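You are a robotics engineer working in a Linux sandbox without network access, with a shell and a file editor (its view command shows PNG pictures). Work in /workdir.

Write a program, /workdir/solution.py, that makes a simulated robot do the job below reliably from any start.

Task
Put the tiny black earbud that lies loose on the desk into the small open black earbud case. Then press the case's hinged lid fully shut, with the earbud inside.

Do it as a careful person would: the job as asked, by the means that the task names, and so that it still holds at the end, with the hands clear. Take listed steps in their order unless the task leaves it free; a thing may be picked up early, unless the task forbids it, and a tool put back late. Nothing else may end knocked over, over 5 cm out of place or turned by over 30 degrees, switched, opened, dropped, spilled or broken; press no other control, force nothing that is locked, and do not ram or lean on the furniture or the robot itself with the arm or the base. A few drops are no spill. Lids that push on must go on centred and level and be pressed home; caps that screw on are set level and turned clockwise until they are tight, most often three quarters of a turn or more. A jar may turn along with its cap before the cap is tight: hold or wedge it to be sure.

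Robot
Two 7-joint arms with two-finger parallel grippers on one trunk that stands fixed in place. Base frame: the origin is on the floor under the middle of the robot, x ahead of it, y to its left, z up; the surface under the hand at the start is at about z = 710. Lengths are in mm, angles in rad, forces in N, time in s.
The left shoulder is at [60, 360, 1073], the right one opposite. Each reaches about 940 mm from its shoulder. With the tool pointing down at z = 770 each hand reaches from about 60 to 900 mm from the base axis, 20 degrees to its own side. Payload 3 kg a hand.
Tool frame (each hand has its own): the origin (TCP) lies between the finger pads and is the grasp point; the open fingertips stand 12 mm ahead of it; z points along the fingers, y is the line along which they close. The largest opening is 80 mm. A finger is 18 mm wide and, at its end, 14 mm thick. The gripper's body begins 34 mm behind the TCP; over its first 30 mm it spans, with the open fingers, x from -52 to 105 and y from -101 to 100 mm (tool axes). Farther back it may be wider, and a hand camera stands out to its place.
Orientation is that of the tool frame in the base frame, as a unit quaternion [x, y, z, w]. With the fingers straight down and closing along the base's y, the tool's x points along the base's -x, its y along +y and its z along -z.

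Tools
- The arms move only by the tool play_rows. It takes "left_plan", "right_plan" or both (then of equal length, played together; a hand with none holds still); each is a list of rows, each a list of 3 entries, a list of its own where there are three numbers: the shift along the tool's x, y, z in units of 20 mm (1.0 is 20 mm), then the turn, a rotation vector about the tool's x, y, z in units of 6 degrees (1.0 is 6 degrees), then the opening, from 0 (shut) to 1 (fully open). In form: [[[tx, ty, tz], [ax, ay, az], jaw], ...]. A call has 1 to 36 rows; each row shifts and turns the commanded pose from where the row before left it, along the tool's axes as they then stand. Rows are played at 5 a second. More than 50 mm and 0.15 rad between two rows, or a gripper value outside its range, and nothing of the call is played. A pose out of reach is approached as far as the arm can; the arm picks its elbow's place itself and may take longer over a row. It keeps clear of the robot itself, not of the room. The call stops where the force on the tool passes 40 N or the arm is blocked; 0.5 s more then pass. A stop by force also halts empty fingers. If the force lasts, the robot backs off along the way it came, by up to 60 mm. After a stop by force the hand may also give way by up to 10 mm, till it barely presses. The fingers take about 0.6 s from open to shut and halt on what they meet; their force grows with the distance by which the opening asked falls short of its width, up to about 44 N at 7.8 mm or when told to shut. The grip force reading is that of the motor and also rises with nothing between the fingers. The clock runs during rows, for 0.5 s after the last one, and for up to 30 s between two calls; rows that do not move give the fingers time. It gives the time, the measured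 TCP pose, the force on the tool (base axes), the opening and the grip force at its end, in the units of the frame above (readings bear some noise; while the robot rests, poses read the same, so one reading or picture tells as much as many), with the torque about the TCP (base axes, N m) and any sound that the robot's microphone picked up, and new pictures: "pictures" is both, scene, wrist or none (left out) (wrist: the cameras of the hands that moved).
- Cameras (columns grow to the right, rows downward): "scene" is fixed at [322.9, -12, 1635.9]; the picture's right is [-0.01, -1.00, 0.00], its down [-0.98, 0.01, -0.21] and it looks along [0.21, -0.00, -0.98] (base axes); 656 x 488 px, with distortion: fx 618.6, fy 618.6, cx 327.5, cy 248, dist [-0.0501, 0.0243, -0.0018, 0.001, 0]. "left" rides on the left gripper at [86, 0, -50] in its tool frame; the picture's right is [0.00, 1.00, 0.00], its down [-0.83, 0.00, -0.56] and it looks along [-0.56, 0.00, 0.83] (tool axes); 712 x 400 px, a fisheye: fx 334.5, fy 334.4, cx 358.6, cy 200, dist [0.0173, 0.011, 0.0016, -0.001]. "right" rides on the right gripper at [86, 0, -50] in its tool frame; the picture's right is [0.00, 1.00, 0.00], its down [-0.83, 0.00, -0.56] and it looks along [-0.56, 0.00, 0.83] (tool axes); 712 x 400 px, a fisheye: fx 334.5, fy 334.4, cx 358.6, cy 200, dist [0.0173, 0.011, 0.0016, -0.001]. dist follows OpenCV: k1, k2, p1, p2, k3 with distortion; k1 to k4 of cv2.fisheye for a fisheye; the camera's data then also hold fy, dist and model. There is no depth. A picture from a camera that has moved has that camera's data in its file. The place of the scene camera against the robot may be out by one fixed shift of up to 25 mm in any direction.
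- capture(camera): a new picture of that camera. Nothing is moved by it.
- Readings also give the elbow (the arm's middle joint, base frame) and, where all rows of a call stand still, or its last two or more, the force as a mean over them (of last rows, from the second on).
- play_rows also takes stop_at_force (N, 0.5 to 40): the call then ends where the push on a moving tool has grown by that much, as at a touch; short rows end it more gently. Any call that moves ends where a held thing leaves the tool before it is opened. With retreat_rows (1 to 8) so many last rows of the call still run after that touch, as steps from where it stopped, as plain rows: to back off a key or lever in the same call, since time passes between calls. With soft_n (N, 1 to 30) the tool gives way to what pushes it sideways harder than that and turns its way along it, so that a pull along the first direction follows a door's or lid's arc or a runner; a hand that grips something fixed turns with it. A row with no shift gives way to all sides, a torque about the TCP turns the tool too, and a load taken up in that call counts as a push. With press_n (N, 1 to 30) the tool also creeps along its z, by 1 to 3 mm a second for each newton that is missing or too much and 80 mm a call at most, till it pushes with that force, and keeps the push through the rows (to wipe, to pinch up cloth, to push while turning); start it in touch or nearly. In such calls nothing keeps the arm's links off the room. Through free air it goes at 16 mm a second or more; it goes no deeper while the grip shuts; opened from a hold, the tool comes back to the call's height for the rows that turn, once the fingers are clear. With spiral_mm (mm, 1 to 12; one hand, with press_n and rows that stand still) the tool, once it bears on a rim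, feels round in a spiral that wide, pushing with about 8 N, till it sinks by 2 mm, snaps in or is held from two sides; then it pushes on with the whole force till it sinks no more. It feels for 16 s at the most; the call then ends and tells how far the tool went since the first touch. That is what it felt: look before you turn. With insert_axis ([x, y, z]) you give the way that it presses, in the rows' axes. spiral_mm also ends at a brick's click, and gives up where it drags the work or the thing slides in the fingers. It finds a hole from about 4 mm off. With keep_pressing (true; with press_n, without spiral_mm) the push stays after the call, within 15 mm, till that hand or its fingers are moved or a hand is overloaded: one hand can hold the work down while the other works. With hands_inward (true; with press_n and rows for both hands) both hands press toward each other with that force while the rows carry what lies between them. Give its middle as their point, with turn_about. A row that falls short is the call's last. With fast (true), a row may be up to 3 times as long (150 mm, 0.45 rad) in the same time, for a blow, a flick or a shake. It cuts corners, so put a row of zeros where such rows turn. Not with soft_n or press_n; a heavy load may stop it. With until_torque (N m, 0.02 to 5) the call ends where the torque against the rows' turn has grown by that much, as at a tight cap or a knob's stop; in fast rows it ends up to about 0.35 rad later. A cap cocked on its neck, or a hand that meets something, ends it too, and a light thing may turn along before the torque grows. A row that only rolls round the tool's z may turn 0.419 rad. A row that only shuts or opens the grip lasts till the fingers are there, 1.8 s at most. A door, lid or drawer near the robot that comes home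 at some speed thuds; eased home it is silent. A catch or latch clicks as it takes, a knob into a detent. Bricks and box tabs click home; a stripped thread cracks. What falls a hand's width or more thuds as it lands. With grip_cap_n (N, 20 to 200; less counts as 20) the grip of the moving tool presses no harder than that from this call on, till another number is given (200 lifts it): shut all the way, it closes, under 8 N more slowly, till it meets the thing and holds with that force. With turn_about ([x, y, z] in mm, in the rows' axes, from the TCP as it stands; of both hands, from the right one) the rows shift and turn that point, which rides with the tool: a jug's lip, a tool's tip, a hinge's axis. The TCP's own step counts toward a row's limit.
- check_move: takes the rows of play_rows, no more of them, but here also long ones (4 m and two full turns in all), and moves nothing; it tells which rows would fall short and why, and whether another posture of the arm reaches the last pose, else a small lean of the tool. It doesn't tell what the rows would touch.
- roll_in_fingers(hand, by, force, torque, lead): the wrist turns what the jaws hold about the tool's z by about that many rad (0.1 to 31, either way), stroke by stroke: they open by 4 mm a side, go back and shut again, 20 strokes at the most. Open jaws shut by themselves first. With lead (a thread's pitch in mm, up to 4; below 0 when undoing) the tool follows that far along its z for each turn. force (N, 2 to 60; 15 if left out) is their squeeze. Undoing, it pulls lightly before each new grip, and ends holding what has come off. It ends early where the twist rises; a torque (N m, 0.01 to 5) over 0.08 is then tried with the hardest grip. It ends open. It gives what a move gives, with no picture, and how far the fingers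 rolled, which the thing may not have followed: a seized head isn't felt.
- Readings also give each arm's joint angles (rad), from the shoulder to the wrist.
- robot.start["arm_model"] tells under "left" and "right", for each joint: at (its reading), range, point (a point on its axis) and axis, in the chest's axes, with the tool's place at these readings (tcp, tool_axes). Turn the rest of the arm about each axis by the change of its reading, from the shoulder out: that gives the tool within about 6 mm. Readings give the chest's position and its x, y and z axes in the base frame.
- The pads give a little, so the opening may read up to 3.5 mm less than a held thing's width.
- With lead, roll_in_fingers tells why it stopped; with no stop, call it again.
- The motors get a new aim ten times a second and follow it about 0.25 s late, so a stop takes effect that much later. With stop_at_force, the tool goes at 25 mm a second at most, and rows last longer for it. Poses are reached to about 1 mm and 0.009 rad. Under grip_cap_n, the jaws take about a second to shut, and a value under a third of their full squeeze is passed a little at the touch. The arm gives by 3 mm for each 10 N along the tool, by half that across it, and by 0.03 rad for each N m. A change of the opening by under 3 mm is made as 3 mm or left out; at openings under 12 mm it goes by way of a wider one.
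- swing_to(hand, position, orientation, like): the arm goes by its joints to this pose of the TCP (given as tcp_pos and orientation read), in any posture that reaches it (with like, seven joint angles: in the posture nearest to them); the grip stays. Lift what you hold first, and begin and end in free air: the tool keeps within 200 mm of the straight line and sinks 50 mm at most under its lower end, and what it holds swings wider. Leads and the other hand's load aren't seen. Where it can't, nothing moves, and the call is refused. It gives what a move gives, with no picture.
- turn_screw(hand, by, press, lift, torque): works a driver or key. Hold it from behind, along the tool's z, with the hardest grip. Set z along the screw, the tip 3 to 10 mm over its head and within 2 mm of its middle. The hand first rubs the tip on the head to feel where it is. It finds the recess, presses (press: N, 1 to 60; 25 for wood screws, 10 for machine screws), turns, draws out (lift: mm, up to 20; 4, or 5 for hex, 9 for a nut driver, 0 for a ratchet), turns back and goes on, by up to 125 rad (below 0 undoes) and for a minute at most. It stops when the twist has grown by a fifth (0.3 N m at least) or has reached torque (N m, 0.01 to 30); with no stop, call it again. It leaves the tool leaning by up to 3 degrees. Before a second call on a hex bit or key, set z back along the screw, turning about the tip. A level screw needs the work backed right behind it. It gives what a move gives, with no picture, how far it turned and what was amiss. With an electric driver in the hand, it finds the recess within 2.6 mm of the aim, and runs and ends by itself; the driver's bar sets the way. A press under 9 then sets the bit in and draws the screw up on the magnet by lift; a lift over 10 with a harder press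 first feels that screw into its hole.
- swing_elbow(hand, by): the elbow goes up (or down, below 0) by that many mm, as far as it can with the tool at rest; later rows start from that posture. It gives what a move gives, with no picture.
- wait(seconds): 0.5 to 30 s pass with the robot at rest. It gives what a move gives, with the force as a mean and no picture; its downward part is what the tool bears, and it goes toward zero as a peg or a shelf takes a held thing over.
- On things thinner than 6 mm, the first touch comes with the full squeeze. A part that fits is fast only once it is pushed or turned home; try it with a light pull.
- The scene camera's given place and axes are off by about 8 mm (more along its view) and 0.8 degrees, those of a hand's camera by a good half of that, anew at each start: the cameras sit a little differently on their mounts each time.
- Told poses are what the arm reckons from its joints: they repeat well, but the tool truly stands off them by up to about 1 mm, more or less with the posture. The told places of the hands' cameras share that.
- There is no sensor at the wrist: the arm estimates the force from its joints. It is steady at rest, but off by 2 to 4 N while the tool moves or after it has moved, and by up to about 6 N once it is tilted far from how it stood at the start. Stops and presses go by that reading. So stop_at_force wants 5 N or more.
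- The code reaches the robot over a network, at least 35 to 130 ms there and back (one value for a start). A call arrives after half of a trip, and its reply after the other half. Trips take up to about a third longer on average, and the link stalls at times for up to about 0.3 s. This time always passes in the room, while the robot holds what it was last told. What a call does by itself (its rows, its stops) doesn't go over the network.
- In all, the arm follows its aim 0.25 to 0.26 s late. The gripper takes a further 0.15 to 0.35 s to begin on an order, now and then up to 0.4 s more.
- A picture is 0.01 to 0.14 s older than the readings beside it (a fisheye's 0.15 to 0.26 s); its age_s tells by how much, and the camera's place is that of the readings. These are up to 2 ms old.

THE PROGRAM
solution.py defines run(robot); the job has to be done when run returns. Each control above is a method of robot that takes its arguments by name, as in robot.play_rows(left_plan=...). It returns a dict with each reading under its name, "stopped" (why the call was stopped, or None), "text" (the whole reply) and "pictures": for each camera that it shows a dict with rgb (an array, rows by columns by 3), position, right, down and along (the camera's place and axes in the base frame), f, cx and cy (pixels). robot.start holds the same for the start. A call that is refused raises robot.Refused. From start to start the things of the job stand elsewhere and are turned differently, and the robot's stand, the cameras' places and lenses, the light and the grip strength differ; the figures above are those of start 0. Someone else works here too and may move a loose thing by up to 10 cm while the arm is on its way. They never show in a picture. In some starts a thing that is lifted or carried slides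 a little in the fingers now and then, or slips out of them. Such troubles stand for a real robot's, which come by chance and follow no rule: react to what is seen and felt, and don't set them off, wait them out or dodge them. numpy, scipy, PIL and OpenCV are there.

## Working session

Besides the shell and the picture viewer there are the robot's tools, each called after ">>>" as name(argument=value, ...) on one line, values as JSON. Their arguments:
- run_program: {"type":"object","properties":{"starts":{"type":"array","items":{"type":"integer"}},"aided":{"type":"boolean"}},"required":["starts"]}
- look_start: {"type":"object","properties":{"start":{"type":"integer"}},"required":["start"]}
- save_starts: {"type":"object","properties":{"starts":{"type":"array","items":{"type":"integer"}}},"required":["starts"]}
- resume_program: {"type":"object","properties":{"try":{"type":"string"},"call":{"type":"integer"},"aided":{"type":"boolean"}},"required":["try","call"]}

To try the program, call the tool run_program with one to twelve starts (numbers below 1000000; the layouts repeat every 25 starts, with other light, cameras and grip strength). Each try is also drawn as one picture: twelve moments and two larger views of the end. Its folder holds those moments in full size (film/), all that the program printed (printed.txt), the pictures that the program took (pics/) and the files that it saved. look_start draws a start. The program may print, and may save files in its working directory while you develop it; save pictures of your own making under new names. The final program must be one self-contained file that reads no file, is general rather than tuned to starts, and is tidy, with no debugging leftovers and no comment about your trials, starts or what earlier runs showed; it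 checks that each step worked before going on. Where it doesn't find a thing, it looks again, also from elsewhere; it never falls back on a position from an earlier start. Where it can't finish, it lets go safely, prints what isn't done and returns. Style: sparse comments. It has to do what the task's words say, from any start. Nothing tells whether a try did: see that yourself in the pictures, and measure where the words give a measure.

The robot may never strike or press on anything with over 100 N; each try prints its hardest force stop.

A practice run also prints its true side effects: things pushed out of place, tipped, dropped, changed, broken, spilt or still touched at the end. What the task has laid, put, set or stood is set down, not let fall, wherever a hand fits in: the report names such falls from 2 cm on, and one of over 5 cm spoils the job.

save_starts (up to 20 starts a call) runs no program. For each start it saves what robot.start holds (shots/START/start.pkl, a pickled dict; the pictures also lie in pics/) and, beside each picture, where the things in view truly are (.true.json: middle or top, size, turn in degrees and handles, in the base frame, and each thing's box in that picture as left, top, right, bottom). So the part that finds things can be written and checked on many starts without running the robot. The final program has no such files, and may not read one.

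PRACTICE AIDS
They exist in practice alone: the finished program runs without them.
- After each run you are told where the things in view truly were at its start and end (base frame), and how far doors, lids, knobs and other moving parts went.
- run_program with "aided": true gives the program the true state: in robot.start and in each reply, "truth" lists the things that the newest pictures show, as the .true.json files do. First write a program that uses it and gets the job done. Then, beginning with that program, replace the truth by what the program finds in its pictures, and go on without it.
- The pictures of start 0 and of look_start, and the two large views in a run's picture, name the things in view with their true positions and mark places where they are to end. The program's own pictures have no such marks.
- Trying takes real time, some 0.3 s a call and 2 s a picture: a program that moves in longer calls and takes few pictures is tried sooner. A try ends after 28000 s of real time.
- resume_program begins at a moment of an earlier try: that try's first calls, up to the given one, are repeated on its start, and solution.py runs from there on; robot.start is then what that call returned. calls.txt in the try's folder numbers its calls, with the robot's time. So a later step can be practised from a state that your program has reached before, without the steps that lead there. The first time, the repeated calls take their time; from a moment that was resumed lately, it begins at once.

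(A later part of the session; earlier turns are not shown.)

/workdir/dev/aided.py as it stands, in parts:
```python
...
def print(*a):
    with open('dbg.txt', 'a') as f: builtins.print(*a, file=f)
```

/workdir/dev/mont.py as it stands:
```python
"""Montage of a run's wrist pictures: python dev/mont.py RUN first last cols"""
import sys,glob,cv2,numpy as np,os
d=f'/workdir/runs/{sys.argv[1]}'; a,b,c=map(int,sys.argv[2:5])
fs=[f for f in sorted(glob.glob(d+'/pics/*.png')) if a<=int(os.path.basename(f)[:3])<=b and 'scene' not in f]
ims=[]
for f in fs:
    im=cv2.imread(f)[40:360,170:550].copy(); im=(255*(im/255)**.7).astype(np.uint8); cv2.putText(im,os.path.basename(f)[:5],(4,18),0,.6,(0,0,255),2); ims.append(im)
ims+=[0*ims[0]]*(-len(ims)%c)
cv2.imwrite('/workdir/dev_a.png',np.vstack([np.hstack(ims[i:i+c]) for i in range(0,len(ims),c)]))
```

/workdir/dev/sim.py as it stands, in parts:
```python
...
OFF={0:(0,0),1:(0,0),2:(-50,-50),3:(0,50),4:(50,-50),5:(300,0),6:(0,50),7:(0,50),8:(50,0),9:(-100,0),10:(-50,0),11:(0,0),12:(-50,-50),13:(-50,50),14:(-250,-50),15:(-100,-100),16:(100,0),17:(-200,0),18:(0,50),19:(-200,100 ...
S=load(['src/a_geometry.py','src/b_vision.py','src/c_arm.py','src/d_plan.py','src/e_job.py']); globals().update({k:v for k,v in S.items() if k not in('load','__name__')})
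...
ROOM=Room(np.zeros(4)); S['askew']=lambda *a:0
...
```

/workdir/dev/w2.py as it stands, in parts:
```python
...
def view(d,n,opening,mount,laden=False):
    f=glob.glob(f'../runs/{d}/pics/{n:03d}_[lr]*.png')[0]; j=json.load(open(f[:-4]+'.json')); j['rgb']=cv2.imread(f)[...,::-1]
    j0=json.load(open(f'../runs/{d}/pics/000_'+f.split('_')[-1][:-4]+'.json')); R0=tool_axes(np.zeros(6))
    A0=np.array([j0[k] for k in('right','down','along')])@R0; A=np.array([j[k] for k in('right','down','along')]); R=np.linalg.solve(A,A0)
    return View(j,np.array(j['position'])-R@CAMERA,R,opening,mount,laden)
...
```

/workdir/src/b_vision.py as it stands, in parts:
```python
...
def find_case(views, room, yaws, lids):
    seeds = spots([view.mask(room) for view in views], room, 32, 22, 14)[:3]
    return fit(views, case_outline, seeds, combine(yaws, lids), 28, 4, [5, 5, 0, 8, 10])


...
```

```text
truly, at the end (base frame, mm): earbud middle [549.0, -21.0, 720.0], turned 167.0 degrees; earbud case middle [547.0, -24.0, 720.0], turned 166.0 degrees; earbud case lid middle [547.0, -24.0, 736.0], turned to -0.0 degrees (shut 0.0, open 100.0); aluminium wrist rest middle [543.0, -490.0, 722.0], turned -90.0 degrees; space key middle [606.0, -465.0, 729.0], slid to -0.0 (shut 0.0, open 3.0); left alt key middle [606.0, -393.0, 729.0], slid to -0.0 (shut 0.0, open 3.0); sys key middle [606.0, -370.0, 729.0], slid to -0.0 (shut 0.0, open 3.0); v key middle [625.0, -443.0, 730.0], slid to -0.0 (shut 0.0, open 3.0); c key middle [625.0, -424.0, 730.0], slid to -0.0 (shut 0.0, open 3.0); b key middle [625.0, -462.0, 730.0], slid to -0.0 (shut 0.0, open 3.0); left ctrl key middle [606.0, -346.0, 729.0], slid to -0.0 (shut 0.0, open 3.0); right alt key middle [606.0, -534.0, 729.0], slid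 to -0.0 (shut 0.0, open 3.0); x key middle [625.0, -405.0, 730.0], slid to -0.0 (shut 0.0, open 3.0); n key middle [625.0, -481.0, 730.0], slid to -0.0 (shut 0.0, open 3.0); z key middle [625.0, -386.0, 730.0], slid to -0.0 (shut 0.0, open 3.0); m key middle [625.0, -500.0, 730.0], slid to -0.0 (shut 0.0, open 3.0)
truly, parts that move: earbud case lid turns from 0 (shut) to 100 (open) degrees: 100 at the start, -0 to 100 on the way, -0 at the end; microphone mute button slides from 0 (shut) to 2 (open) mm: -0 at the start, -0 to -0 on the way, -0 at the end; microphone arm turns from -50 (shut) to 15 (open) degrees: 0 at the start, 0 to 0 on the way, 0 at the end; microphone turns from -10 (shut) to 45 (open) degrees: -0 at the start, -0 to -0 on the way, -0 at the end; microphone forearm turns from -40 (shut) to 60 (open) degrees: -0 at the start, -0 to -0 on the way, -0 at the end; left ctrl key slides from 0 (shut) to 3 (open) mm: -0 at the start, -0 to -0 on the way, -0 at the end; left shift key slides from 0 (shut) to 3 (open) mm: -0 at the start, -0 to -0 on the way, -0 at the end; sys key slides from 0 (shut) to 3 (open) mm: -0 at the start, -0 to -0 on the way, -0 at the end
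Trying again: the case is not seen where it was.
Done: the earbud is in the case and the lid is shut.

start 506: the program ran to its end; ended at 166 s after 74 calls; force stops 0; side effects: none; picture: runs/047_start506/film.png
truly, at the start (base frame, mm): earbud middle [524.0, 9.0, 716.0], turned 24.0 degrees; earbud case middle [476.0, 72.0, 720.0], turned 16.0 degrees; earbud case lid middle [469.0, 98.0, 747.0], turned to 100.0 degrees (shut 0.0, open 100.0); microphone forearm middle [656.0, 290.0, 884.0], turned to -0.0 degrees (shut -40.0, open 60.0); microphone arm middle [585.0, 296.0, 813.0], turned to 0.0 degrees (shut -50.0, open 15.0); brown phone middle [807.0, -109.0, 828.0], turned 1.0 degrees; headset middle [650.0, 435.0, 801.0], turned -90.0 degrees; microphone mute button middle [571.0, 190.0, 893.0], slid to -0.0 (shut 0.0, open 2.0); esc key middle [651.0, -244.0, 734.0], slid to -0.0 (shut 0.0, open 3.0); microphone middle [564.0, 174.0, 860.0], turned to -0.0 degrees (shut -10.0, open 45.0); tick key middle [632.0, -244.0, 733.0], slid to -0.0 (shut 0.0, open 3.0); tab key middle [613.0, -248.0, 732.0], slid to -0.0 (shut 0.0, open 3.0); function one key middle [651.0, -263.0, 734.0], slid to -0.0 (shut 0.0, open 3.0); one key middle [632.0, -263.0, 733.0], slid to -0.0 (shut 0.0, open 3.0); caps key middle [594.0, -251.0, 731.0], slid to -0.0 (shut 0.0, open 3.0); steel tumbler middle [761.0, 56.0, 796.0], turned -90.0 degrees
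truly, at the end (base frame, mm): earbud middle [471.0, 91.0, 720.0], turned 11.0 degrees; earbud case middle [473.0, 84.0, 720.0], turned 11.0 degrees; earbud case lid middle [473.0, 84.0, 736.0], turned to -0.0 degrees (shut 0.0, open 100.0); microphone mute button middle [571.0, 190.0, 893.0], slid to -0.0 (shut 0.0, open 2.0); microphone arm middle [585.0, 296.0, 813.0], turned to 0.0 degrees (shut -50.0, open 15.0); microphone forearm middle [656.0, 290.0, 884.0], turned to -0.0 degrees (shut -40.0, open 60.0); aluminium wrist rest middle [493.0, -390.0, 722.0], turned -90.0 degrees; microphone middle [564.0, 174.0, 860.0], turned to -0.0 degrees (shut -10.0, open 45.0); right alt key middle [556.0, -434.0, 729.0], slid to -0.0 (shut 0.0, open 3.0); fn key middle [556.0, -453.0, 729.0], slid to -0.0 (shut 0.0, open 3.0); right ctrl key middle [556.0, -472.0, 729.0], slid to -0.0 (shut 0.0, open 3.0); left key middle [556.0, -491.0, 729.0], slid to -0.0 (shut 0.0, open 3.0); down key middle [556.0, -510.0, 729.0], slid to -0.0 (shut 0.0, open 3.0); space key middle [556.0, -365.0, 729.0], slid to -0.0 (shut 0.0, open 3.0); dot key middle [575.0, -438.0, 730.0], slid to -0.0 (shut 0.0, open 3.0); slash key middle [575.0, -457.0, 730.0], slid to -0.0 (shut 0.0, open 3.0)
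truly, parts that move: earbud case lid turns from 0 (shut) to 100 (open) degrees: 100 at the start, -0 to 100 on the way, -0 at the end; microphone forearm turns from -40 (shut) to 60 (open) degrees: -0 at the start, -0 to -0 on the way, -0 at the end; microphone arm turns from -50 (shut) to 15 (open) degrees: 0 at the start, 0 to 0 on the way, 0 at the end; microphone mute button slides from 0 (shut) to 2 (open) mm: -0 at the start, -0 to -0 on the way, -0 at the end; esc key slides from 0 (shut) to 3 (open) mm: -0 at the start, -0 to -0 on the way, -0 at the end; microphone turns from -10 (shut) to 45 (open) degrees: -0 at the start, -0 to -0 on the way, -0 at the end; tick key slides from 0 (shut) to 3 (open) mm: -0 at the start, -0 to -0 on the way, -0 at the end; tab key slides from 0 (shut) to 3 (open) mm: -0 at the start, -0 to -0 on the way, -0 at the end
Done: the earbud is in the case and the lid is shut.

start 507: the program ran to its end; ended at 167 s after 56 calls; force stops 0; side effects: none; picture: runs/047_start507/film.png
truly, at the start (base frame, mm): earbud middle [683.0, 115.0, 716.0], turned -28.0 degrees; earbud case middle [608.0, 5.0, 720.0], turned -132.0 degrees; earbud case lid middle [628.0, -14.0, 747.0], turned to 100.0 degrees (shut 0.0, open 100.0); microphone mute button middle [571.0, 191.0, 893.0], slid to -0.0 (shut 0.0, open 2.0); microphone middle [564.0, 174.0, 860.0], turned to -0.0 degrees (shut -10.0, open 45.0); microphone forearm middle [656.0, 290.0, 884.0], turned to -0.0 degrees (shut -40.0, open 60.0); microphone arm middle [585.0, 296.0, 813.0], turned to 0.0 degrees (shut -50.0, open 15.0); tick key middle [632.0, -243.0, 733.0], slid to -0.0 (shut 0.0, open 3.0); tab key middle [613.0, -248.0, 732.0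], slid to -0.0 (shut 0.0, open 3.0); esc key middle [651.0, -243.0, 734.0], slid to -0.0 (shut 0.0, open 3.0); caps key middle [594.0, -251.0, 731.0], slid to -0.0 (shut 0.0, open 3.0); one key middle [632.0, -262.0, 733.0], slid to -0.0 (shut 0.0, open 3.0); function one key middle [651.0, -262.0, 734.0], slid to -0.0 (shut 0.0, open 3.0); q key middle [613.0, -272.0, 732.0], slid to -0.0 (shut 0.0, open 3.0); left shift key middle [575.0, -255.0, 730.0], slid to -0.0 (shut 0.0, open 3.0); two key middle [632.0, -281.0, 733.0], slid to -0.0 (shut 0.0, open 3.0)
truly, at the end (base frame, mm): earbud case middle [616.0, -3.0, 720.0], turned -126.0 degrees; earbud case lid middle [616.0, -3.0, 736.0], turned to -0.0 degrees (shut 0.0, open 100.0); microphone arm middle [585.0, 296.0, 813.0], turned to 0.0 degrees (shut -50.0, open 15.0); microphone mute button middle [571.0, 191.0, 893.0], slid to -0.0 (shut 0.0, open 2.0); microphone forearm middle [656.0, 290.0, 884.0], turned to -0.0 degrees (shut -40.0, open 60.0); aluminium wrist rest middle [493.0, -390.0, 722.0], turned -90.0 degrees; microphone middle [564.0, 174.0, 860.0], turned to -0.0 degrees (shut -10.0, open 45.0); right alt key middle [556.0, -433.0, 729.0], slid to -0.0 (shut 0.0, open 3.0); fn key middle [556.0, -452.0, 729.0], slid to -0.0 (shut 0.0, open 3.0); right ctrl key middle [556.0, -471.0, 729.0], slid to -0.0 (shut 0.0, open 3.0); left key middle [556.0, -490.0, 729.0], slid to -0.0 (shut 0.0, open 3.0); down key middle [556.0, -509.0, 729.0], slid to -0.0 (shut 0.0, open 3.0); space key middle [556.0, -365.0, 729.0], slid to -0.0 (shut 0.0, open 3.0); dot key middle [575.0, -438.0, 730.0], slid to -0.0 (shut 0.0, open 3.0); slash key middle [575.0, -457.0, 730.0], slid to -0.0 (shut 0.0,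 open 3.0); comma key middle [575.0, -419.0, 730.0], slid to -0.0 (shut 0.0, open 3.0)
truly, parts that move: earbud case lid turns from 0 (shut) to 100 (open) degrees: 100 at the start, -0 to 100 on the way, -0 at the end; microphone mute button slides from 0 (shut) to 2 (open) mm: -0 at the start, -0 to -0 on the way, -0 at the end; microphone turns from -10 (shut) to 45 (open) degrees: -0 at the start, -0 to -0 on the way, -0 at the end; microphone forearm turns from -40 (shut) to 60 (open) degrees: -0 at the start, -0 to -0 on the way, -0 at the end; microphone arm turns from -50 (shut) to 15 (open) degrees: 0 at the start, 0 to 0 on the way, 0 at the end; tick key slides from 0 (shut) to 3 (open) mm: -0 at the start, -0 to -0 on the way, -0 at the end; tab key slides from 0 (shut) to 3 (open) mm: -0 at the start, -0 to -0 on the way, -0 at the end; esc key slides from 0 (shut) to 3 (open) mm: -0 at the start, -0 to -0 on the way, -0 at the end
Done: the earbud is in the case and the lid is shut.

start 509: the program ran to its end; ended at 128 s after 54 calls; force stops 0; side effects: none; picture: runs/047_start509/film.png
truly, at the start (base frame, mm): earbud middle [567.0, 13.0, 716.0], turned -142.0 degrees; earbud case middle [473.0, 2.0, 720.0], turned 171.0 degrees; earbud case lid middle [469.0, -25.0, 747.0], turned to 100.0 degrees (shut 0.0, open 100.0); microphone forearm middle [556.0, 240.0, 884.0], turned to -0.0 degrees (shut -40.0, open 60.0); microphone mute button middle [471.0, 140.0, 893.0], slid to -0.0 (shut 0.0, open 2.0); microphone middle [464.0, 124.0, 860.0], turned to -0.0 degrees (shut -10.0, open 45.0); microphone arm middle [485.0, 246.0, 813.0], turned to 0.0 degrees (shut -50.0, open 15.0); small monitor middle [728.0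, -418.0, 846.0], turned to -0.0 degrees (shut 0.0, open 20.0); wide monitor middle [845.0, -425.0, 1135.0], turned to 0.0 degrees (shut -5.0, open 5.0); brown phone middle [707.0, -159.0, 828.0], turned 1.0 degrees; function two key middle [551.0, -332.0, 734.0], slid to -0.0 (shut 0.0, open 3.0); function one key middle [551.0, -313.0, 734.0], slid to -0.0 (shut 0.0, open 3.0); function three key middle [551.0, -351.0, 734.0], slid to -0.0 (shut 0.0, open 3.0); esc key middle [551.0, -294.0, 734.0], slid to -0.0 (shut 0.0, open 3.0); function four key middle [551.0, -370.0, 734.0], slid to -0.0 (shut 0.0, open 3.0); two key middle [532.0, -332.0, 733.0], slid to -0.0 (shut 0.0, open 3.0)
truly, at the end (base frame, mm): earbud middle [464.0, -7.0, 720.0], turned -95.0 degrees; earbud case middle [472.0, -2.0, 720.0], turned 175.0 degrees; earbud case lid middle [472.0, -2.0, 736.0], turned to -0.0 degrees (shut 0.0, open 100.0); microphone forearm middle [556.0, 240.0, 884.0], turned to -0.0 degrees (shut -40.0, open 60.0); microphone arm middle [485.0, 246.0, 813.0], turned to 0.0 degrees (shut -50.0, open 15.0); headset middle [550.0, 385.0, 801.0], turned -90.0 degrees; space key middle [456.0, -415.0, 729.0], slid to -0.0 (shut 0.0, open 3.0); aluminium wrist rest middle [393.0, -440.0, 722.0], turned -90.0 degrees; right alt key middle [456.0, -484.0, 729.0], slid to -0.0 (shut 0.0, open 3.0); n key middle [475.0, -431.0, 730.0], slid to -0.0 (shut 0.0, open 3.0); m key middle [475.0, -450.0, 730.0], slid to -0.0 (shut 0.0, open 3.0); b key middle [475.0, -412.0, 730.0], slid to -0.0 (shut 0.0, open 3.0); comma key middle [475.0, -469.0, 730.0], slid to -0.0 (shut 0.0, open 3.0); microphone mute button middle [471.0, 140.0, 893.0], slid to -0.0 (shut 0.0, open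 2.0); fn key middle [456.0, -503.0, 729.0], slid to -0.0 (shut 0.0, open 3.0); v key middle [475.0, -393.0, 730.0], slid to -0.0 (shut 0.0, open 3.0)
truly, parts that move: earbud case lid turns from 0 (shut) to 100 (open) degrees: 100 at the start, -0 to 100 on the way, -0 at the end; microphone forearm turns from -40 (shut) to 60 (open) degrees: -0 at the start, -0 to -0 on the way, -0 at the end; microphone mute button slides from 0 (shut) to 2 (open) mm: -0 at the start, -0 to -0 on the way, -0 at the end; microphone turns from -10 (shut) to 45 (open) degrees: -0 at the start, -0 to -0 on the way, -0 at the end; microphone arm turns from -50 (shut) to 15 (open) degrees: 0 at the start, 0 to 0 on the way, 0 at the end; small monitor turns from 0 (shut) to 20 (open) degrees: -0 at the start, -0 to -0 on the way, -0 at the end; wide monitor turns from -5 (shut) to 5 (open) degrees: 0 at the start, 0 to 0 on the way, 0 at the end; function two key slides from 0 (shut) to 3 (open) mm: -0 at the start, -0 to -0 on the way, -0 at the end
Done: the earbud is in the case and the lid is shut.

start 510: the program ran to its end; ended at 1227 s after 558 calls; force stops 0; side effects: earbud case was pushed out of place; picture: runs/047_start510/film.png
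truly, at the start (base frame, mm): earbud middle [515.0, -61.0, 716.0], turned -140.0 degrees; earbud case middle [425.0, 32.0, 720.0], turned -34.0 degrees; earbud case lid middle [440.0, 54.0, 747.0], turned to 100.0 degrees (shut 0.0, open 100.0); microphone mute button middle [521.0, 140.0, 893.0], slid to -0.0 (shut 0.0, open 2.0); microphone middle [514.0, 124.0, 860.0], turned to -0.0 degrees (shut -10.0, open 45.0); microphone forearm middle [606.0, 240.0, 884.0], turned to -0.0 degrees (shut -40.0, open 60.0); microphone arm middle [535.0, 246.0, 813.0], turned to 0.0 degrees (shut -50.0, open 15.0); brown phone middle [757.0, -159.0, 828.0], turned 1.0 degrees; esc key middle [601.0, -294.0, 734.0], slid to -0.0 (shut 0.0, open 3.0); tick key middle [582.0, -294.0, 733.0], slid to -0.0 (shut 0.0, open 3.0); tab key middle [563.0, -298.0, 732.0], slid to -0.0 (shut 0.0, open 3.0); function one key middle [601.0, -313.0, 734.0], slid to -0.0 (shut 0.0, open 3.0); one key middle [582.0, -313.0, 733.0], slid to -0.0 (shut 0.0, open 3.0); caps key middle [544.0, -301.0, 731.0], slid to -0.0 (shut 0.0, open 3.0); function two key middle [601.0, -332.0, 734.0], slid to -0.0 (shut 0.0, open 3.0); q key middle [563.0, -322.0, 732.0], slid to -0.0 (shut 0.0, open 3.0)
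truly, at the end (base frame, mm): earbud middle [408.0, -21.0, 720.0], turned -110.0 degrees; earbud case middle [404.0, -26.0, 720.0], turned -20.0 degrees; earbud case lid middle [414.0, 0.0, 747.0], turned to 98.9 degrees (shut 0.0, open 100.0); microphone forearm middle [606.0, 240.0, 884.0], turned to -0.0 degrees (shut -40.0, open 60.0); microphone arm middle [535.0, 246.0, 813.0], turned to 0.0 degrees (shut -50.0, open 15.0); headset middle [600.0, 385.0, 801.0], turned -90.0 degrees; aluminium wrist rest middle [443.0, -440.0, 722.0], turned -90.0 degrees; microphone mute button middle [521.0, 140.0, 893.0], slid to -0.0 (shut 0.0, open 2.0); space key middle [506.0, -415.0, 729.0], slid to -0.0 (shut 0.0, open 3.0); right alt key middle [506.0, -484.0, 729.0], slid to -0.0 (shut 0.0, open 3.0); fn key middle [506.0, -503.0, 729.0], slid to -0.0 (shut 0.0, open 3.0); n key middle [525.0, -431.0, 730.0], slid to -0.0 (shut 0.0, open 3.0); m key middle [525.0, -450.0, 730.0], slid to -0.0 (shut 0.0, open 3.0); b key middle [525.0, -412.0, 730.0], slid to -0.0 (shut 0.0, open 3.0); comma key middle [525.0, -469.0, 730.0], slid to -0.0 (shut 0.0, open 3.0); v key middle [525.0, -393.0, 730.0], slid to -0.0 (shut 0.0, open 3.0)
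truly, parts that move: earbud case lid turns from 0 (shut) to 100 (open) degrees: 100 at the start, 98.9 to 100 on the way, 98.9 at the end; microphone mute button slides from 0 (shut) to 2 (open) mm: -0 at the start, -0 to -0 on the way, -0 at the end; microphone turns from -10 (shut) to 45 (open) degrees: -0 at the start, -0 to -0 on the way, -0 at the end; microphone forearm turns from -40 (shut) to 60 (open) degrees: -0 at the start, -0 to -0 on the way, -0 at the end; microphone arm turns from -50 (shut) to 15 (open) degrees: 0 at the start, 0 to 0 on the way, 0 at the end; esc key slides from 0 (shut) to 3 (open) mm: -0 at the start, -0 to -0 on the way, -0 at the end; tick key slides from 0 (shut) to 3 (open) mm: -0 at the start, -0 to -0 on the way, -0 at the end; tab key slides from 0 (shut) to 3 (open) mm: -0 at the start, -0 to -0 on the way, -0 at the end
Trying again: the case is not seen where it was.
Trying again: the case is not seen where it was.
Trying again: the case is not seen where it was.
Trying again: the case is nowhere to be seen.
Trying again: the case is nowhere to be seen.
Trying again: the case is nowhere to be seen.
Trying again: the case is nowhere to be seen.
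Trying again: the case is nowhere to be seen.
Trying again: the case is nowhere to be seen.
Trying again: the case is nowhere to be seen.
Trying again: the case is nowhere to be seen.
Trying again: the case is nowhere to be seen.
Trying again: the case is nowhere to be seen.
Trying again: the case is nowhere to be seen.
Trying again: the case is nowhere to be seen.
Trying again: the case is not seen where it was.
Trying again: the case is nowhere to be seen.
Trying again: the case is nowhere to be seen.
Trying again: the case is nowhere to be seen.
Not done: the lid is not shut; the case is out of its place.

start 514: the program ran to its end; ended at 193 s after 80 calls; force stops 0; side effects: none; picture: runs/047_start514/film.png
truly, at the start (base frame, mm): earbud middle [202.0, -49.0, 716.0], turned -121.0 degrees; earbud case middle [415.0, -12.0, 720.0], turned -49.0 degrees; earbud case lid middle [436.0, 6.0, 747.0], turned to 100.0 degrees (shut 0.0, open 100.0); lantern dial middle [722.0, 149.0, 848.0], turned to 120.0 degrees (shut 0.0, open 180.0); lantern handle middle [722.0, 149.0, 836.0], turned to 0.0 degrees (shut -80.0, open 80.0); brown phone middle [557.0, -209.0, 828.0], turned 1.0 degrees; microphone forearm middle [406.0, 190.0, 884.0], turned to -0.0 degrees (shut -40.0, open 60.0); table lantern middle [722.0, 149.0, 777.0], turned -98.0 degrees; small monitor middle [578.0, -468.0, 846.0], turned to -0.0 degrees (shut 0.0, open 20.0); wide monitor middle [695.0, -474.0, 1135.0], turned to 0.0 degrees (shut -5.0, open 5.0); steel tumbler middle [511.0, -44.0, 796.0], turned -90.0 degrees; microphone mute button middle [321.0, 91.0, 893.0], slid to -0.0 (shut 0.0, open 2.0); esc key middle [401.0, -343.0, 734.0], slid to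 -0.0 (shut 0.0, open 3.0); microphone arm middle [335.0, 196.0, 813.0], turned to 0.0 degrees (shut -50.0, open 15.0); function one key middle [401.0, -362.0, 734.0], slid to -0.0 (shut 0.0, open 3.0); tick key middle [382.0, -343.0, 733.0], slid to -0.0 (shut 0.0, open 3.0)
truly, at the end (base frame, mm): earbud case middle [404.0, -31.0, 720.0], turned -63.0 degrees; earbud case lid middle [404.0, -31.0, 736.0], turned to -0.0 degrees (shut 0.0, open 100.0); small monitor middle [578.0, -468.0, 846.0], turned to -0.0 degrees (shut 0.0, open 20.0); wide monitor middle [695.0, -474.0, 1135.0], turned to 0.0 degrees (shut -5.0, open 5.0); microphone forearm middle [406.0, 190.0, 884.0], turned to -0.0 degrees (shut -40.0, open 60.0); headset middle [400.0, 335.0, 801.0], turned -90.0 degrees; function five key middle [401.0, -438.0, 734.0], slid to -0.0 (shut 0.0, open 3.0); function six key middle [401.0, -457.0, 734.0], slid to -0.0 (shut 0.0, open 3.0); function four key middle [401.0, -419.0, 734.0], slid to -0.0 (shut 0.0, open 3.0); five key middle [382.0, -438.0, 733.0], slid to -0.0 (shut 0.0, open 3.0); six key middle [382.0, -457.0, 733.0], slid to -0.0 (shut 0.0, open 3.0); four key middle [382.0, -419.0, 733.0], slid to -0.0 (shut 0.0, open 3.0); function seven key middle [401.0, -476.0, 734.0], slid to -0.0 (shut 0.0, open 3.0); function three key middle [401.0, -400.0, 734.0], slid to -0.0 (shut 0.0, open 3.0); seven key middle [382.0, -476.0, 733.0], slid to -0.0 (shut 0.0, open 3.0); t key middle [363.0, -448.0, 732.0], slid to -0.0 (shut 0.0, open 3.0)
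truly, parts that move: earbud case lid turns from 0 (shut) to 100 (open) degrees: 100 at the start, -0 to 100 on the way, -0 at the end; lantern dial turns from 0 (shut) to 180 (open) degrees: 120 at the start, 120 to 120 on the way, 120 at the end; lantern handle turns from -80 (shut) to 80 (open) degrees: 0 at the start, 0 to 0 on the way, 0 at the end; microphone forearm turns from -40 (shut) to 60 (open) degrees: -0 at the start, -0 to -0 on the way, -0 at the end; small monitor turns from 0 (shut) to 20 (open) degrees: -0 at the start, -0 to -0 on the way, -0 at the end; wide monitor turns from -5 (shut) to 5 (open) degrees: 0 at the start, 0 to 0 on the way, 0 at the end; microphone mute button slides from 0 (shut) to 2 (open) mm: -0 at the start, -0 to -0 on the way, -0 at the end; esc key slides from 0 (shut) to 3 (open) mm: -0 at the start, -0 to -0 on the way, -0 at the end
Done: the earbud is in the case and the lid is shut.

start 515: the program ran to its end; ended at 176 s after 67 calls; force stops 0; side effects: none; picture: runs/047_start515/film.png
truly, at the start (base frame, mm): earbud middle [460.0, -63.0, 716.0], turned -88.0 degrees; earbud case middle [365.0, -83.0, 720.0], turned -168.0 degrees; earbud case lid middle [371.0, -110.0, 747.0], turned to 100.0 degrees (shut 0.0, open 100.0); microphone forearm middle [556.0, 140.0, 884.0], turned to -0.0 degrees (shut -40.0, open 60.0); microphone mute button middle [471.0, 41.0, 893.0], slid to -0.0 (shut 0.0, open 2.0); microphone arm middle [485.0, 146.0, 813.0], turned to 0.0 degrees (shut -50.0, open 15.0); microphone middle [464.0, 24.0, 860.0], turned to -0.0 degrees (shut -10.0, open 45.0); left ctrl key middle [456.0, -396.0, 729.0], slid to -0.0 (shut 0.0, open 3.0); left shift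 key middle [475.0, -405.0, 730.0], slid to -0.0 (shut 0.0, open 3.0); sys key middle [456.0, -420.0, 729.0], slid to -0.0 (shut 0.0, open 3.0); caps key middle [494.0, -401.0, 731.0], slid to -0.0 (shut 0.0, open 3.0); headset middle [550.0, 285.0, 801.0], turned -90.0 degrees; left alt key middle [456.0, -443.0, 729.0], slid to -0.0 (shut 0.0, open 3.0); z key middle [475.0, -436.0, 730.0], slid to -0.0 (shut 0.0, open 3.0); tab key middle [513.0, -398.0, 732.0], slid to -0.0 (shut 0.0, open 3.0); a key middle [494.0, -427.0, 731.0], slid to -0.0 (shut 0.0, open 3.0)
truly, at the end (base frame, mm): earbud case middle [368.0, -93.0, 720.0], turned -162.0 degrees; earbud case lid middle [368.0, -93.0, 736.0], turned to -0.0 degrees (shut 0.0, open 100.0); left alt key middle [456.0, -443.0, 729.0], slid to -0.0 (shut 0.0, open 3.0); sys key middle [456.0, -420.0, 729.0], slid to -0.0 (shut 0.0, open 3.0); left ctrl key middle [456.0, -396.0, 729.0], slid to -0.0 (shut 0.0, open 3.0); z key middle [475.0, -436.0, 730.0], slid to -0.0 (shut 0.0, open 3.0); x key middle [475.0, -455.0, 730.0], slid to -0.0 (shut 0.0, open 3.0); c key middle [475.0, -474.0, 730.0], slid to -0.0 (shut 0.0, open 3.0); left shift key middle [475.0, -405.0, 730.0], slid to -0.0 (shut 0.0, open 3.0); v key middle [475.0, -493.0, 730.0], slid to -0.0 (shut 0.0, open 3.0); s key middle [494.0, -446.0, 731.0], slid to -0.0 (shut 0.0, open 3.0); a key middle [494.0, -427.0, 731.0], slid to -0.0 (shut 0.0, open 3.0); space key middle [456.0, -515.0, 729.0], slid to -0.0 (shut 0.0, open 3.0); d key middle [494.0, -465.0, 731.0], slid to -0.0 (shut 0.0, open 3.0); caps key middle [494.0, -401.0, 731.0], slid to -0.0 (shut 0.0, open 3.0); f key middle [494.0, -484.0, 731.0], slid to -0.0 (shut 0.0, open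 3.0)
truly, parts that move: earbud case lid turns from 0 (shut) to 100 (open) degrees: 100 at the start, -0 to 100 on the way, -0 at the end; microphone forearm turns from -40 (shut) to 60 (open) degrees: -0 at the start, -0 to -0 on the way, -0 at the end; microphone mute button slides from 0 (shut) to 2 (open) mm: -0 at the start, -0 to -0 on the way, -0 at the end; microphone arm turns from -50 (shut) to 15 (open) degrees: 0 at the start, 0 to 0 on the way, 0 at the end; microphone turns from -10 (shut) to 45 (open) degrees: -0 at the start, -0 to -0 on the way, -0 at the end; left ctrl key slides from 0 (shut) to 3 (open) mm: -0 at the start, -0 to -0 on the way, -0 at the end; left shift key slides from 0 (shut) to 3 (open) mm: -0 at the start, -0 to -0 on the way, -0 at the end; sys key slides from 0 (shut) to 3 (open) mm: -0 at the start, -0 to -0 on the way, -0 at the end
Done: the earbud is in the case and the lid is shut.

start 519: the program ran to its end; ended at 165 s after 57 calls; force stops 0; side effects: none; picture: runs/047_start519/film.png
truly, at the start (base frame, mm): earbud middle [363.0, 107.0, 716.0], turned -58.0 degrees; earbud case middle [448.0, 143.0, 720.0], turned 89.0 degrees; earbud case lid middle [421.0, 144.0, 747.0], turned to 100.0 degrees (shut 0.0, open 100.0); microphone forearm middle [456.0, 340.0, 884.0], turned to -0.0 degrees (shut -40.0, open 60.0); brown phone middle [607.0, -59.0, 828.0], turned 1.0 degrees; microphone mute button middle [371.0, 241.0, 893.0], slid to -0.0 (shut 0.0, open 2.0); microphone arm middle [385.0, 346.0, 813.0], turned to 0.0 degrees (shut -50.0, open 15.0); microphone middle [364.0, 224.0, 860.0], turned to -0.0 degrees (shut -10.0, open 45.0); steel tumbler middle [561.0,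 106.0, 796.0], turned -90.0 degrees; headset middle [450.0, 485.0, 801.0], turned -90.0 degrees; small monitor middle [628.0, -318.0, 846.0], turned to -0.0 degrees (shut 0.0, open 20.0); esc key middle [451.0, -193.0, 734.0], slid to -0.0 (shut 0.0, open 3.0); lantern dial middle [772.0, 299.0, 848.0], turned to 120.0 degrees (shut 0.0, open 180.0); function one key middle [451.0, -212.0, 734.0], slid to -0.0 (shut 0.0, open 3.0); tick key middle [432.0, -193.0, 733.0], slid to -0.0 (shut 0.0, open 3.0); lantern handle middle [772.0, 299.0, 836.0], turned to 0.0 degrees (shut -80.0, open 80.0)
truly, at the end (base frame, mm): earbud case middle [445.0, 144.0, 720.0], turned 87.0 degrees; earbud case lid middle [445.0, 144.0, 736.0], turned to -0.0 degrees (shut 0.0, open 100.0); microphone forearm middle [456.0, 340.0, 884.0], turned to -0.0 degrees (shut -40.0, open 60.0); microphone mute button middle [371.0, 241.0, 893.0], slid to -0.0 (shut 0.0, open 2.0); microphone arm middle [385.0, 346.0, 813.0], turned to 0.0 degrees (shut -50.0, open 15.0); microphone middle [364.0, 224.0, 860.0], turned to -0.0 degrees (shut -10.0, open 45.0); headset middle [450.0, 485.0, 801.0], turned -90.0 degrees; del key middle [451.0, -478.0, 739.0], slid to -0.0 (shut 0.0, open 3.0); close bracket key middle [413.0, -431.0, 732.0], slid to -0.0 (shut 0.0, open 3.0); backslash key middle [413.0, -455.0, 732.0], slid to -0.0 (shut 0.0, open 3.0); enter key middle [394.0, -448.0, 731.0], slid to -0.0 (shut 0.0, open 3.0); back key middle [432.0, -450.0, 733.0], slid to -0.0 (shut 0.0, open 3.0); quote key middle [394.0, -417.0, 731.0], slid to -0.0 (shut 0.0, open 3.0); open bracket key middle [413.0, -412.0, 732.0], slid to -0.0 (shut 0.0, open 3.0); equals key middle [432.0, -421.0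, 733.0], slid to -0.0 (shut 0.0, open 3.0); right shift key middle [375.0, -433.0, 730.0], slid to -0.0 (shut 0.0, open 3.0)
truly, parts that move: earbud case lid turns from 0 (shut) to 100 (open) degrees: 100 at the start, -0 to 100 on the way, -0 at the end; microphone forearm turns from -40 (shut) to 60 (open) degrees: -0 at the start, -0 to -0 on the way, -0 at the end; microphone mute button slides from 0 (shut) to 2 (open) mm: -0 at the start, -0 to -0 on the way, -0 at the end; microphone arm turns from -50 (shut) to 15 (open) degrees: 0 at the start, 0 to 0 on the way, 0 at the end; microphone turns from -10 (shut) to 45 (open) degrees: -0 at the start, -0 to -0 on the way, -0 at the end; small monitor turns from 0 (shut) to 20 (open) degrees: -0 at the start, -0 to -0 on the way, -0 at the end; esc key slides from 0 (shut) to 3 (open) mm: -0 at the start, -0 to -0 on the way, -0 at the end; lantern dial turns from 0 (shut) to 180 (open) degrees: 120 at the start, 120 to 120 on the way, 120 at the end
Done: the earbud is in the case and the lid is shut.

start 521: the program ran to its end; ended at 168 s after 47 calls; force stops 0; side effects: none; picture: runs/047_start521/film.png
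truly, at the start (base frame, mm): earbud middle [363.0, -70.0, 716.0], turned 152.0 degrees; earbud case middle [487.0, 107.0, 720.0], turned -45.0 degrees; earbud case lid middle [506.0, 126.0, 747.0], turned to 100.0 degrees (shut 0.0, open 100.0); microphone forearm middle [456.0, 240.0, 884.0], turned to -0.0 degrees (shut -40.0, open 60.0); microphone arm middle [385.0, 246.0, 813.0], turned to 0.0 degrees (shut -50.0, open 15.0); brown phone middle [607.0, -159.0, 828.0], turned 1.0 degrees; microphone mute button middle [371.0, 140.0, 893.0], slid to -0.0 (shut 0.0, open 2.0); headset middle [450.0, 385.0, 801.0], turned -90.0 degrees; wide monitor middle [745.0, -424.0, 1135.0], turned to 0.0 degrees (shut -5.0, open 5.0); microphone middle [364.0, 124.0, 860.0], turned to -0.0 degrees (shut -10.0, open 45.0); small monitor middle [628.0, -418.0, 846.0], turned to -0.0 degrees (shut 0.0, open 20.0); steel tumbler middle [561.0, 6.0, 796.0], turned -90.0 degrees; light bar lead middle [895.0, -486.0, 987.0]; desk riser middle [757.0, -435.0, 781.0], turned -90.0 degrees; lantern dial middle [772.0, 199.0, 848.0], turned to 120.0 degrees (shut 0.0, open 180.0); small monitor stand middle [650.0, -418.0, 756.0], turned -90.0 degrees
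truly, at the end (base frame, mm): earbud middle [363.0, -70.0, 716.0], turned 152.0 degrees; earbud case middle [559.0, 84.0, 720.0], turned -25.0 degrees; earbud case lid middle [570.0, 109.0, 747.0], turned to 100.0 degrees (shut 0.0, open 100.0); microphone forearm middle [456.0, 240.0, 884.0], turned to -0.0 degrees (shut -40.0, open 60.0); headset middle [450.0, 385.0, 801.0], turned -90.0 degrees; microphone arm middle [385.0, 246.0, 813.0], turned to 0.0 degrees (shut -50.0, open 15.0); small monitor middle [628.0, -418.0, 846.0], turned to -0.0 degrees (shut 0.0, open 20.0); u key middle [413.0, -436.0, 732.0], slid to -0.0 (shut 0.0, open 3.0); j key middle [394.0, -441.0, 731.0], slid to -0.0 (shut 0.0, open 3.0); i key middle [413.0, -455.0, 732.0], slid to -0.0 (shut 0.0, open 3.0); h key middle [394.0, -422.0, 731.0], slid to -0.0 (shut 0.0, open 3.0); k key middle [394.0, -460.0, 731.0], slid to -0.0 (shut 0.0, open 3.0); y key middle [413.0, -417.0, 732.0], slid to -0.0 (shut 0.0, open 3.0); eight key middle [432.0, -446.0, 733.0], slid to -0.0 (shut 0.0, open 3.0); seven key middle [432.0, -427.0, 733.0], slid to -0.0 (shut 0.0, open 3.0); n key middle [375.0, -431.0, 730.0], slid to -0.0 (shut 0.0, open 3.0)
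truly, parts that move: earbud case lid turns from 0 (shut) to 100 (open) degrees: 100 at the start, 100 to 100 on the way, 100 at the end; microphone forearm turns from -40 (shut) to 60 (open) degrees: -0 at the start, -0 to -0 on the way, -0 at the end; microphone arm turns from -50 (shut) to 15 (open) degrees: 0 at the start, 0 to 0 on the way, 0 at the end; microphone mute button slides from 0 (shut) to 2 (open) mm: -0 at the start, -0 to -0 on the way, -0 at the end; wide monitor turns from -5 (shut) to 5 (open) degrees: 0 at the start, 0 to 0 on the way, 0 at the end; microphone turns from -10 (shut) to 45 (open) degrees: -0 at the start, -0 to -0 on the way, -0 at the end; small monitor turns from 0 (shut) to 20 (open) degrees: -0 at the start, -0 to -0 on the way, -0 at the end; lantern dial turns from 0 (shut) to 180 (open) degrees: 120 at the start, 120 to 120 on the way, 120 at the end
Trying again: the case is not seen where it was.
Trying again: no safe way to grip the earbud.
Trying again: no safe way to grip the earbud.
Trying again: no safe way to grip the earbud.
Trying again: no safe way to grip the earbud.
Trying again: no safe way to grip the earbud.
Trying again: no safe way to grip the earbud.
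Not done: the earbud is not in the case; the lid is not shut; the case is out of its place.
```

View /workdir/runs/047_start502/film.png

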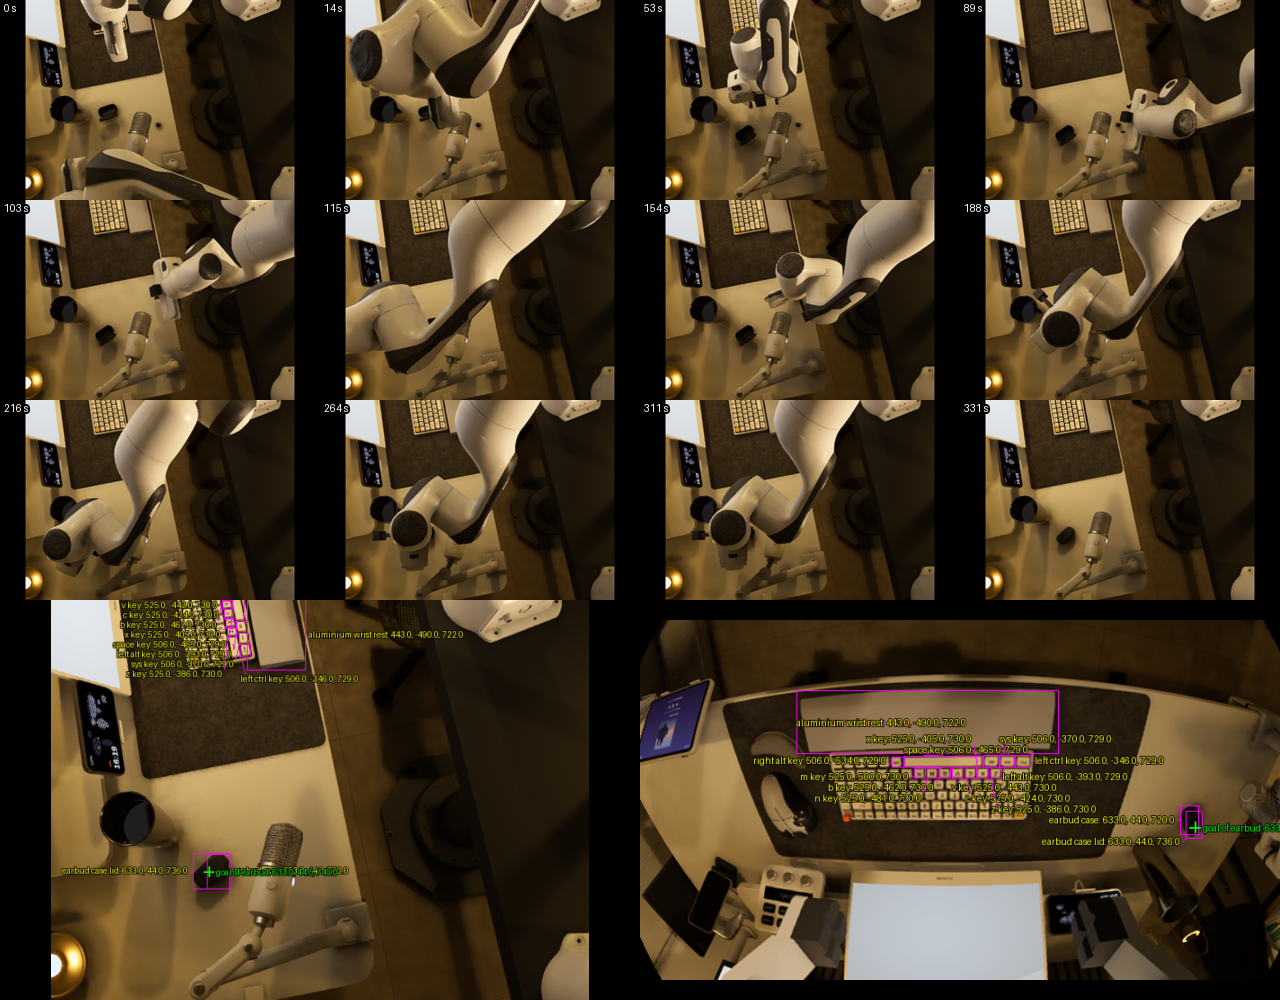

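```bash
cd /workdir/dev; export OMP_NUM_THREADS=1; cat > tr.py <<'E'
"""Track the case through a run's pictures: python tr.py RUN_DIR [last]"""
from w2 import *
d=sys.argv[1]; n=int(d.split('start')[1])%25; last=int(sys.argv[2]) if len(sys.argv)>2 else 999
ROOM.corner=np.array([442.5+OFF[n][0],-92.5+OFF[n][1],710,0.])
fs=[os.path.basename(f) for f in sorted(glob.glob(f'../runs/{d}/pics/*.png')) if 'scene' not in f][2:]
M={}
for side,skip in (('right',1),('left',0)):
    ns=[int(f[:3]) for f in fs if side in f][skip:]
    best=(0,np.zeros(6))
    for a,b in list(zip(ns,ns[1:]))[:3]:
        m=np.zeros(6); s,c=S['calibrate']([view(d,a,44,m),view(d,b,10,m)],ROOM)
        if s>best[0]: best=s,m
        if s>.75: break
    M[side]=best[1]
for f in fs[1:]:
    k=int(f[:3])
    if k>last: break
    v=view(d,k,60,M[f[4:-4]]); R=v.tool; s,c=find_case([v],ROOM,range(0,360,15),range(0,101,20))
    print(f[:5],'tcp',v.tcp.round(),'y%.0f p%.0f'%(np.degrees(np.arctan2(-R[0,1],R[1,1])),np.degrees(np.arctan2(R[2,0],-R[2,2]))),'%.2f'%s,c[[0,1,3,4]].round() if s>.55 else '',flush=True)
E
(python tr.py 047_start502 110 > /tmp/ta.txt 2>&1 &) ; python tr.py 047_start510 110 > /tmp/tb.txt 2>&1; sleep 5; echo 502; cat /tmp/ta.txt; echo 510; cat /tmp/tb.txt
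```

```text
502
010_r tcp [ 486.  -40. 1022.] y0 p20 0.93 [613. -41.   7.  98.]
014_r tcp [ 529. -113.  926.] y90 p0 0.93 [612. -41.   8.  99.]
018_r tcp [549. -53. 751.] y87 p-30 0.82 [637.  38.  23. 101.]
024_r tcp [610. -98. 882.] y87 p2 0.94 [636.  35.  25.  99.]
028_r tcp [415.  32. 751.] y-24 p-30 0.52 
035_r tcp [415.  33. 751.] y-24 p-30 0.52 
045_r tcp [625.  34. 891.] y-0 p17 0.91 [636.  35.  25. 100.]
049_r tcp [636.  25. 890.] y95 p17 0.93 [635.  35.  25. 101.]
053_r tcp [431. -58. 754.] y-78 p6 0.30 
060_r tcp [432. -58. 754.] y-78 p6 0.41 
065_r tcp [637.  35. 756.] y-76 p6 0.54 
074_r tcp [632.  35. 846.] y175 p17 0.92 [636.  35.  25. 101.]
078_r tcp [664.  93. 794.] y145 p-0 0.85 [636.  34.  26. 102.]
091_r tcp [632.  36. 846.] y160 p17 0.91 [631.  45.  33.  27.]
095_r tcp [619.  54. 783.] y173 p-6 0.84 [632.  44.  33.  35.]
101_r tcp [639.  45. 846.] y173 p12 0.92 [632.  44.  33.  -8.]
107_r tcp [641.  43. 846.] y173 p12 0.92 [633.  43.  33.  -8.]
510
010_r tcp [ 482.   18. 1023.] y0 p20 0.95 [426.  31. 327.  99.]
014_r tcp [525. -55. 926.] y90 p0 0.94 [425.  32. 326. 101.]
018_r tcp [515. -63. 756.] y48 p-18 0.82 [425.  32. 326.  96.]
025_r tcp [515. -63. 755.] y48 p-18 0.45 
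029_r tcp [421.  24. 757.] y57 p-18 0.68 [426.  31. 326.  99.]
037_r tcp [406.   1. 814.] y57 p-8 0.80 [459.  81. 147. 102.]
041_r tcp [398.  57. 853.] y137 p32 0.94 [426.  30. 326. 101.]
045_r tcp [ 480.   15. 1022.] y-0 p20 0.95 [426.  31. 326.  99.]
049_r tcp [523. -58. 926.] y90 p0 0.94 [425.  31. 327. 101.]
053_r tcp [404.  98. 853.] y10 p-26 0.92 [426.  30. 326. 102.]
057_r tcp [615. -42. 869.] y60 p-6 0.85 [425.  31. 327. 101.]
061_r tcp [ 536. -134.  906.] y0 p19 0.94 [425.  32. 327. 101.]
065_r tcp [485.  18. 919.] y130 p9 0.88 [425.  31. 326. 100.]
069_r tcp [410.  30. 796.] y-33 p-48 0.74 [426.  30. 326. 103.]
074_r tcp [413. 111. 835.] y-34 p-8 0.81 [426.  31. 327. 102.]
078_r tcp [424.  44. 849.] y46 p-3 0.93 [426.  30. 326. 101.]
082_r tcp [ 480.   16. 1023.] y0 p20 0.95 [426.  31. 326.  99.]
086_r tcp [428.  25. 773.] y-15 p-24 0.81 [632. -29.  77.  16.]
093_r tcp [391.  56. 810.] y-35 p-13 0.93 [426.  30. 326. 101.]
096_r tcp [408.  12. 855.] y45 p7 0.93 [426.  31. 326. 101.]
100_r tcp [ 479.   16. 1023.] y-0 p20 0.95 [426.  31. 326.  99.]
104_r tcp [400.  48. 764.] y-34 p-24 0.45 
109_r tcp [389.  55. 810.] y-33 p-13 0.80 [414.   1. 330. 100.]
```

```bash
cd /workdir/dev; export OMP_NUM_THREADS=1; cat > tr2.sh <<'E'
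for d in "$@"; do echo "$d: $(python tr.py $d 45 2>&1 | grep -v '0\.[0-7][0-9] *\(\[.*\)\?$' | sed 's/tcp.*p-*[0-9]* 0\.[0-9]* //' | tr -s ' ' | tr '\n' ' ')"; done
E
(bash tr2.sh 038_start316 044_start403 044_start405 045_start422 > /tmp/ta.txt 2>&1 &) ; bash tr2.sh 046_start511 047_start530 047_start504 047_start521 > /tmp/tb.txt; sleep 8; cat /tmp/ta.txt /tmp/tb.txt; cd ..; grep -l "not seen where\|has moved\|moved" runs/0[0-3]*/printed.txt | tr '\n' ' '; python dev/mont.py 047_start510 29 41 3
```

```text
038_start316: 014_r [626. 113. 248. 101.] 025_r [584. 29. 246. 105.] 
044_start403: 010_r [482. 116. 178. 99.] 014_r [481. 116. 179. 97.] 018_r [516. 72. 165. 104.] 024_r [516. 71. 165. 100.] 028_r [516. 71. 164. 101.] 032_r [515. 72. 165. 99.] 
044_start405: 010_r [847. -6. 105. 92.] 014_r [847. -6. 106. 100.] 019_r [848. -5. 106. 102.] 026_r [819. -22. 80. 101.] 037_r [788. -44. 79. 101.] 
045_start422: 010_r [472. 112. 281. 99.] 014_r [471. 112. 282. 100.] 024_r [504. 176. 262. 101.] 033_l [502. 175. 262. 100.] 038_l [503. 174. 262. 101.] 
046_start511: 014_r [525. 129. 189. 101.] 024_r [592. 67. 165. 100.] 037_r [586. 49. 148. 101.] 
047_start530: 010_r [844. -5. 106. 87.] 014_r [845. -4. 107. 96.] 019_r [847. -4. 105. 103.] 026_r [816. -22. 82. 99.] 037_r [788. -43. 81. 99.] 043_l [786. -41. 82. 84.] 
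047_start504: 010_r [555. -12. 176. 100.] 014_r [555. -12. 177. 98.] 024_r [592. -90. 157. 83.] 028_r [590. -91. 157. 99.] 035_r [590. -91. 156. 99.] 
047_start521: 014_r [489. 108. 314. 98.] 024_r [560. 84. 335. 101.] 030_r [560. 84. 335. 101.] 036_r [560. 84. 336. 101.] 042_r [560. 84. 336. 101.] 
runs/018_start101/printed.txt runs/023_start104/printed.txt runs/025_start118/printed.txt runs/026_start101/printed.txt runs/026_start102/printed.txt runs/026_start120/printed.txt runs/027_start102/printed.txt runs/027_start108/printed.txt runs/028_start129/printed.txt runs/028_start137/printed.txt runs/028_start139/printed.txt runs/029_start147/printed.txt runs/030_start202/printed.txt runs/030_start206/printed.txt runs/031_start214/printed.txt runs/031_start216/printed.txt runs/038_start316/printed.txt runs/038_start319/printed.txt 
```

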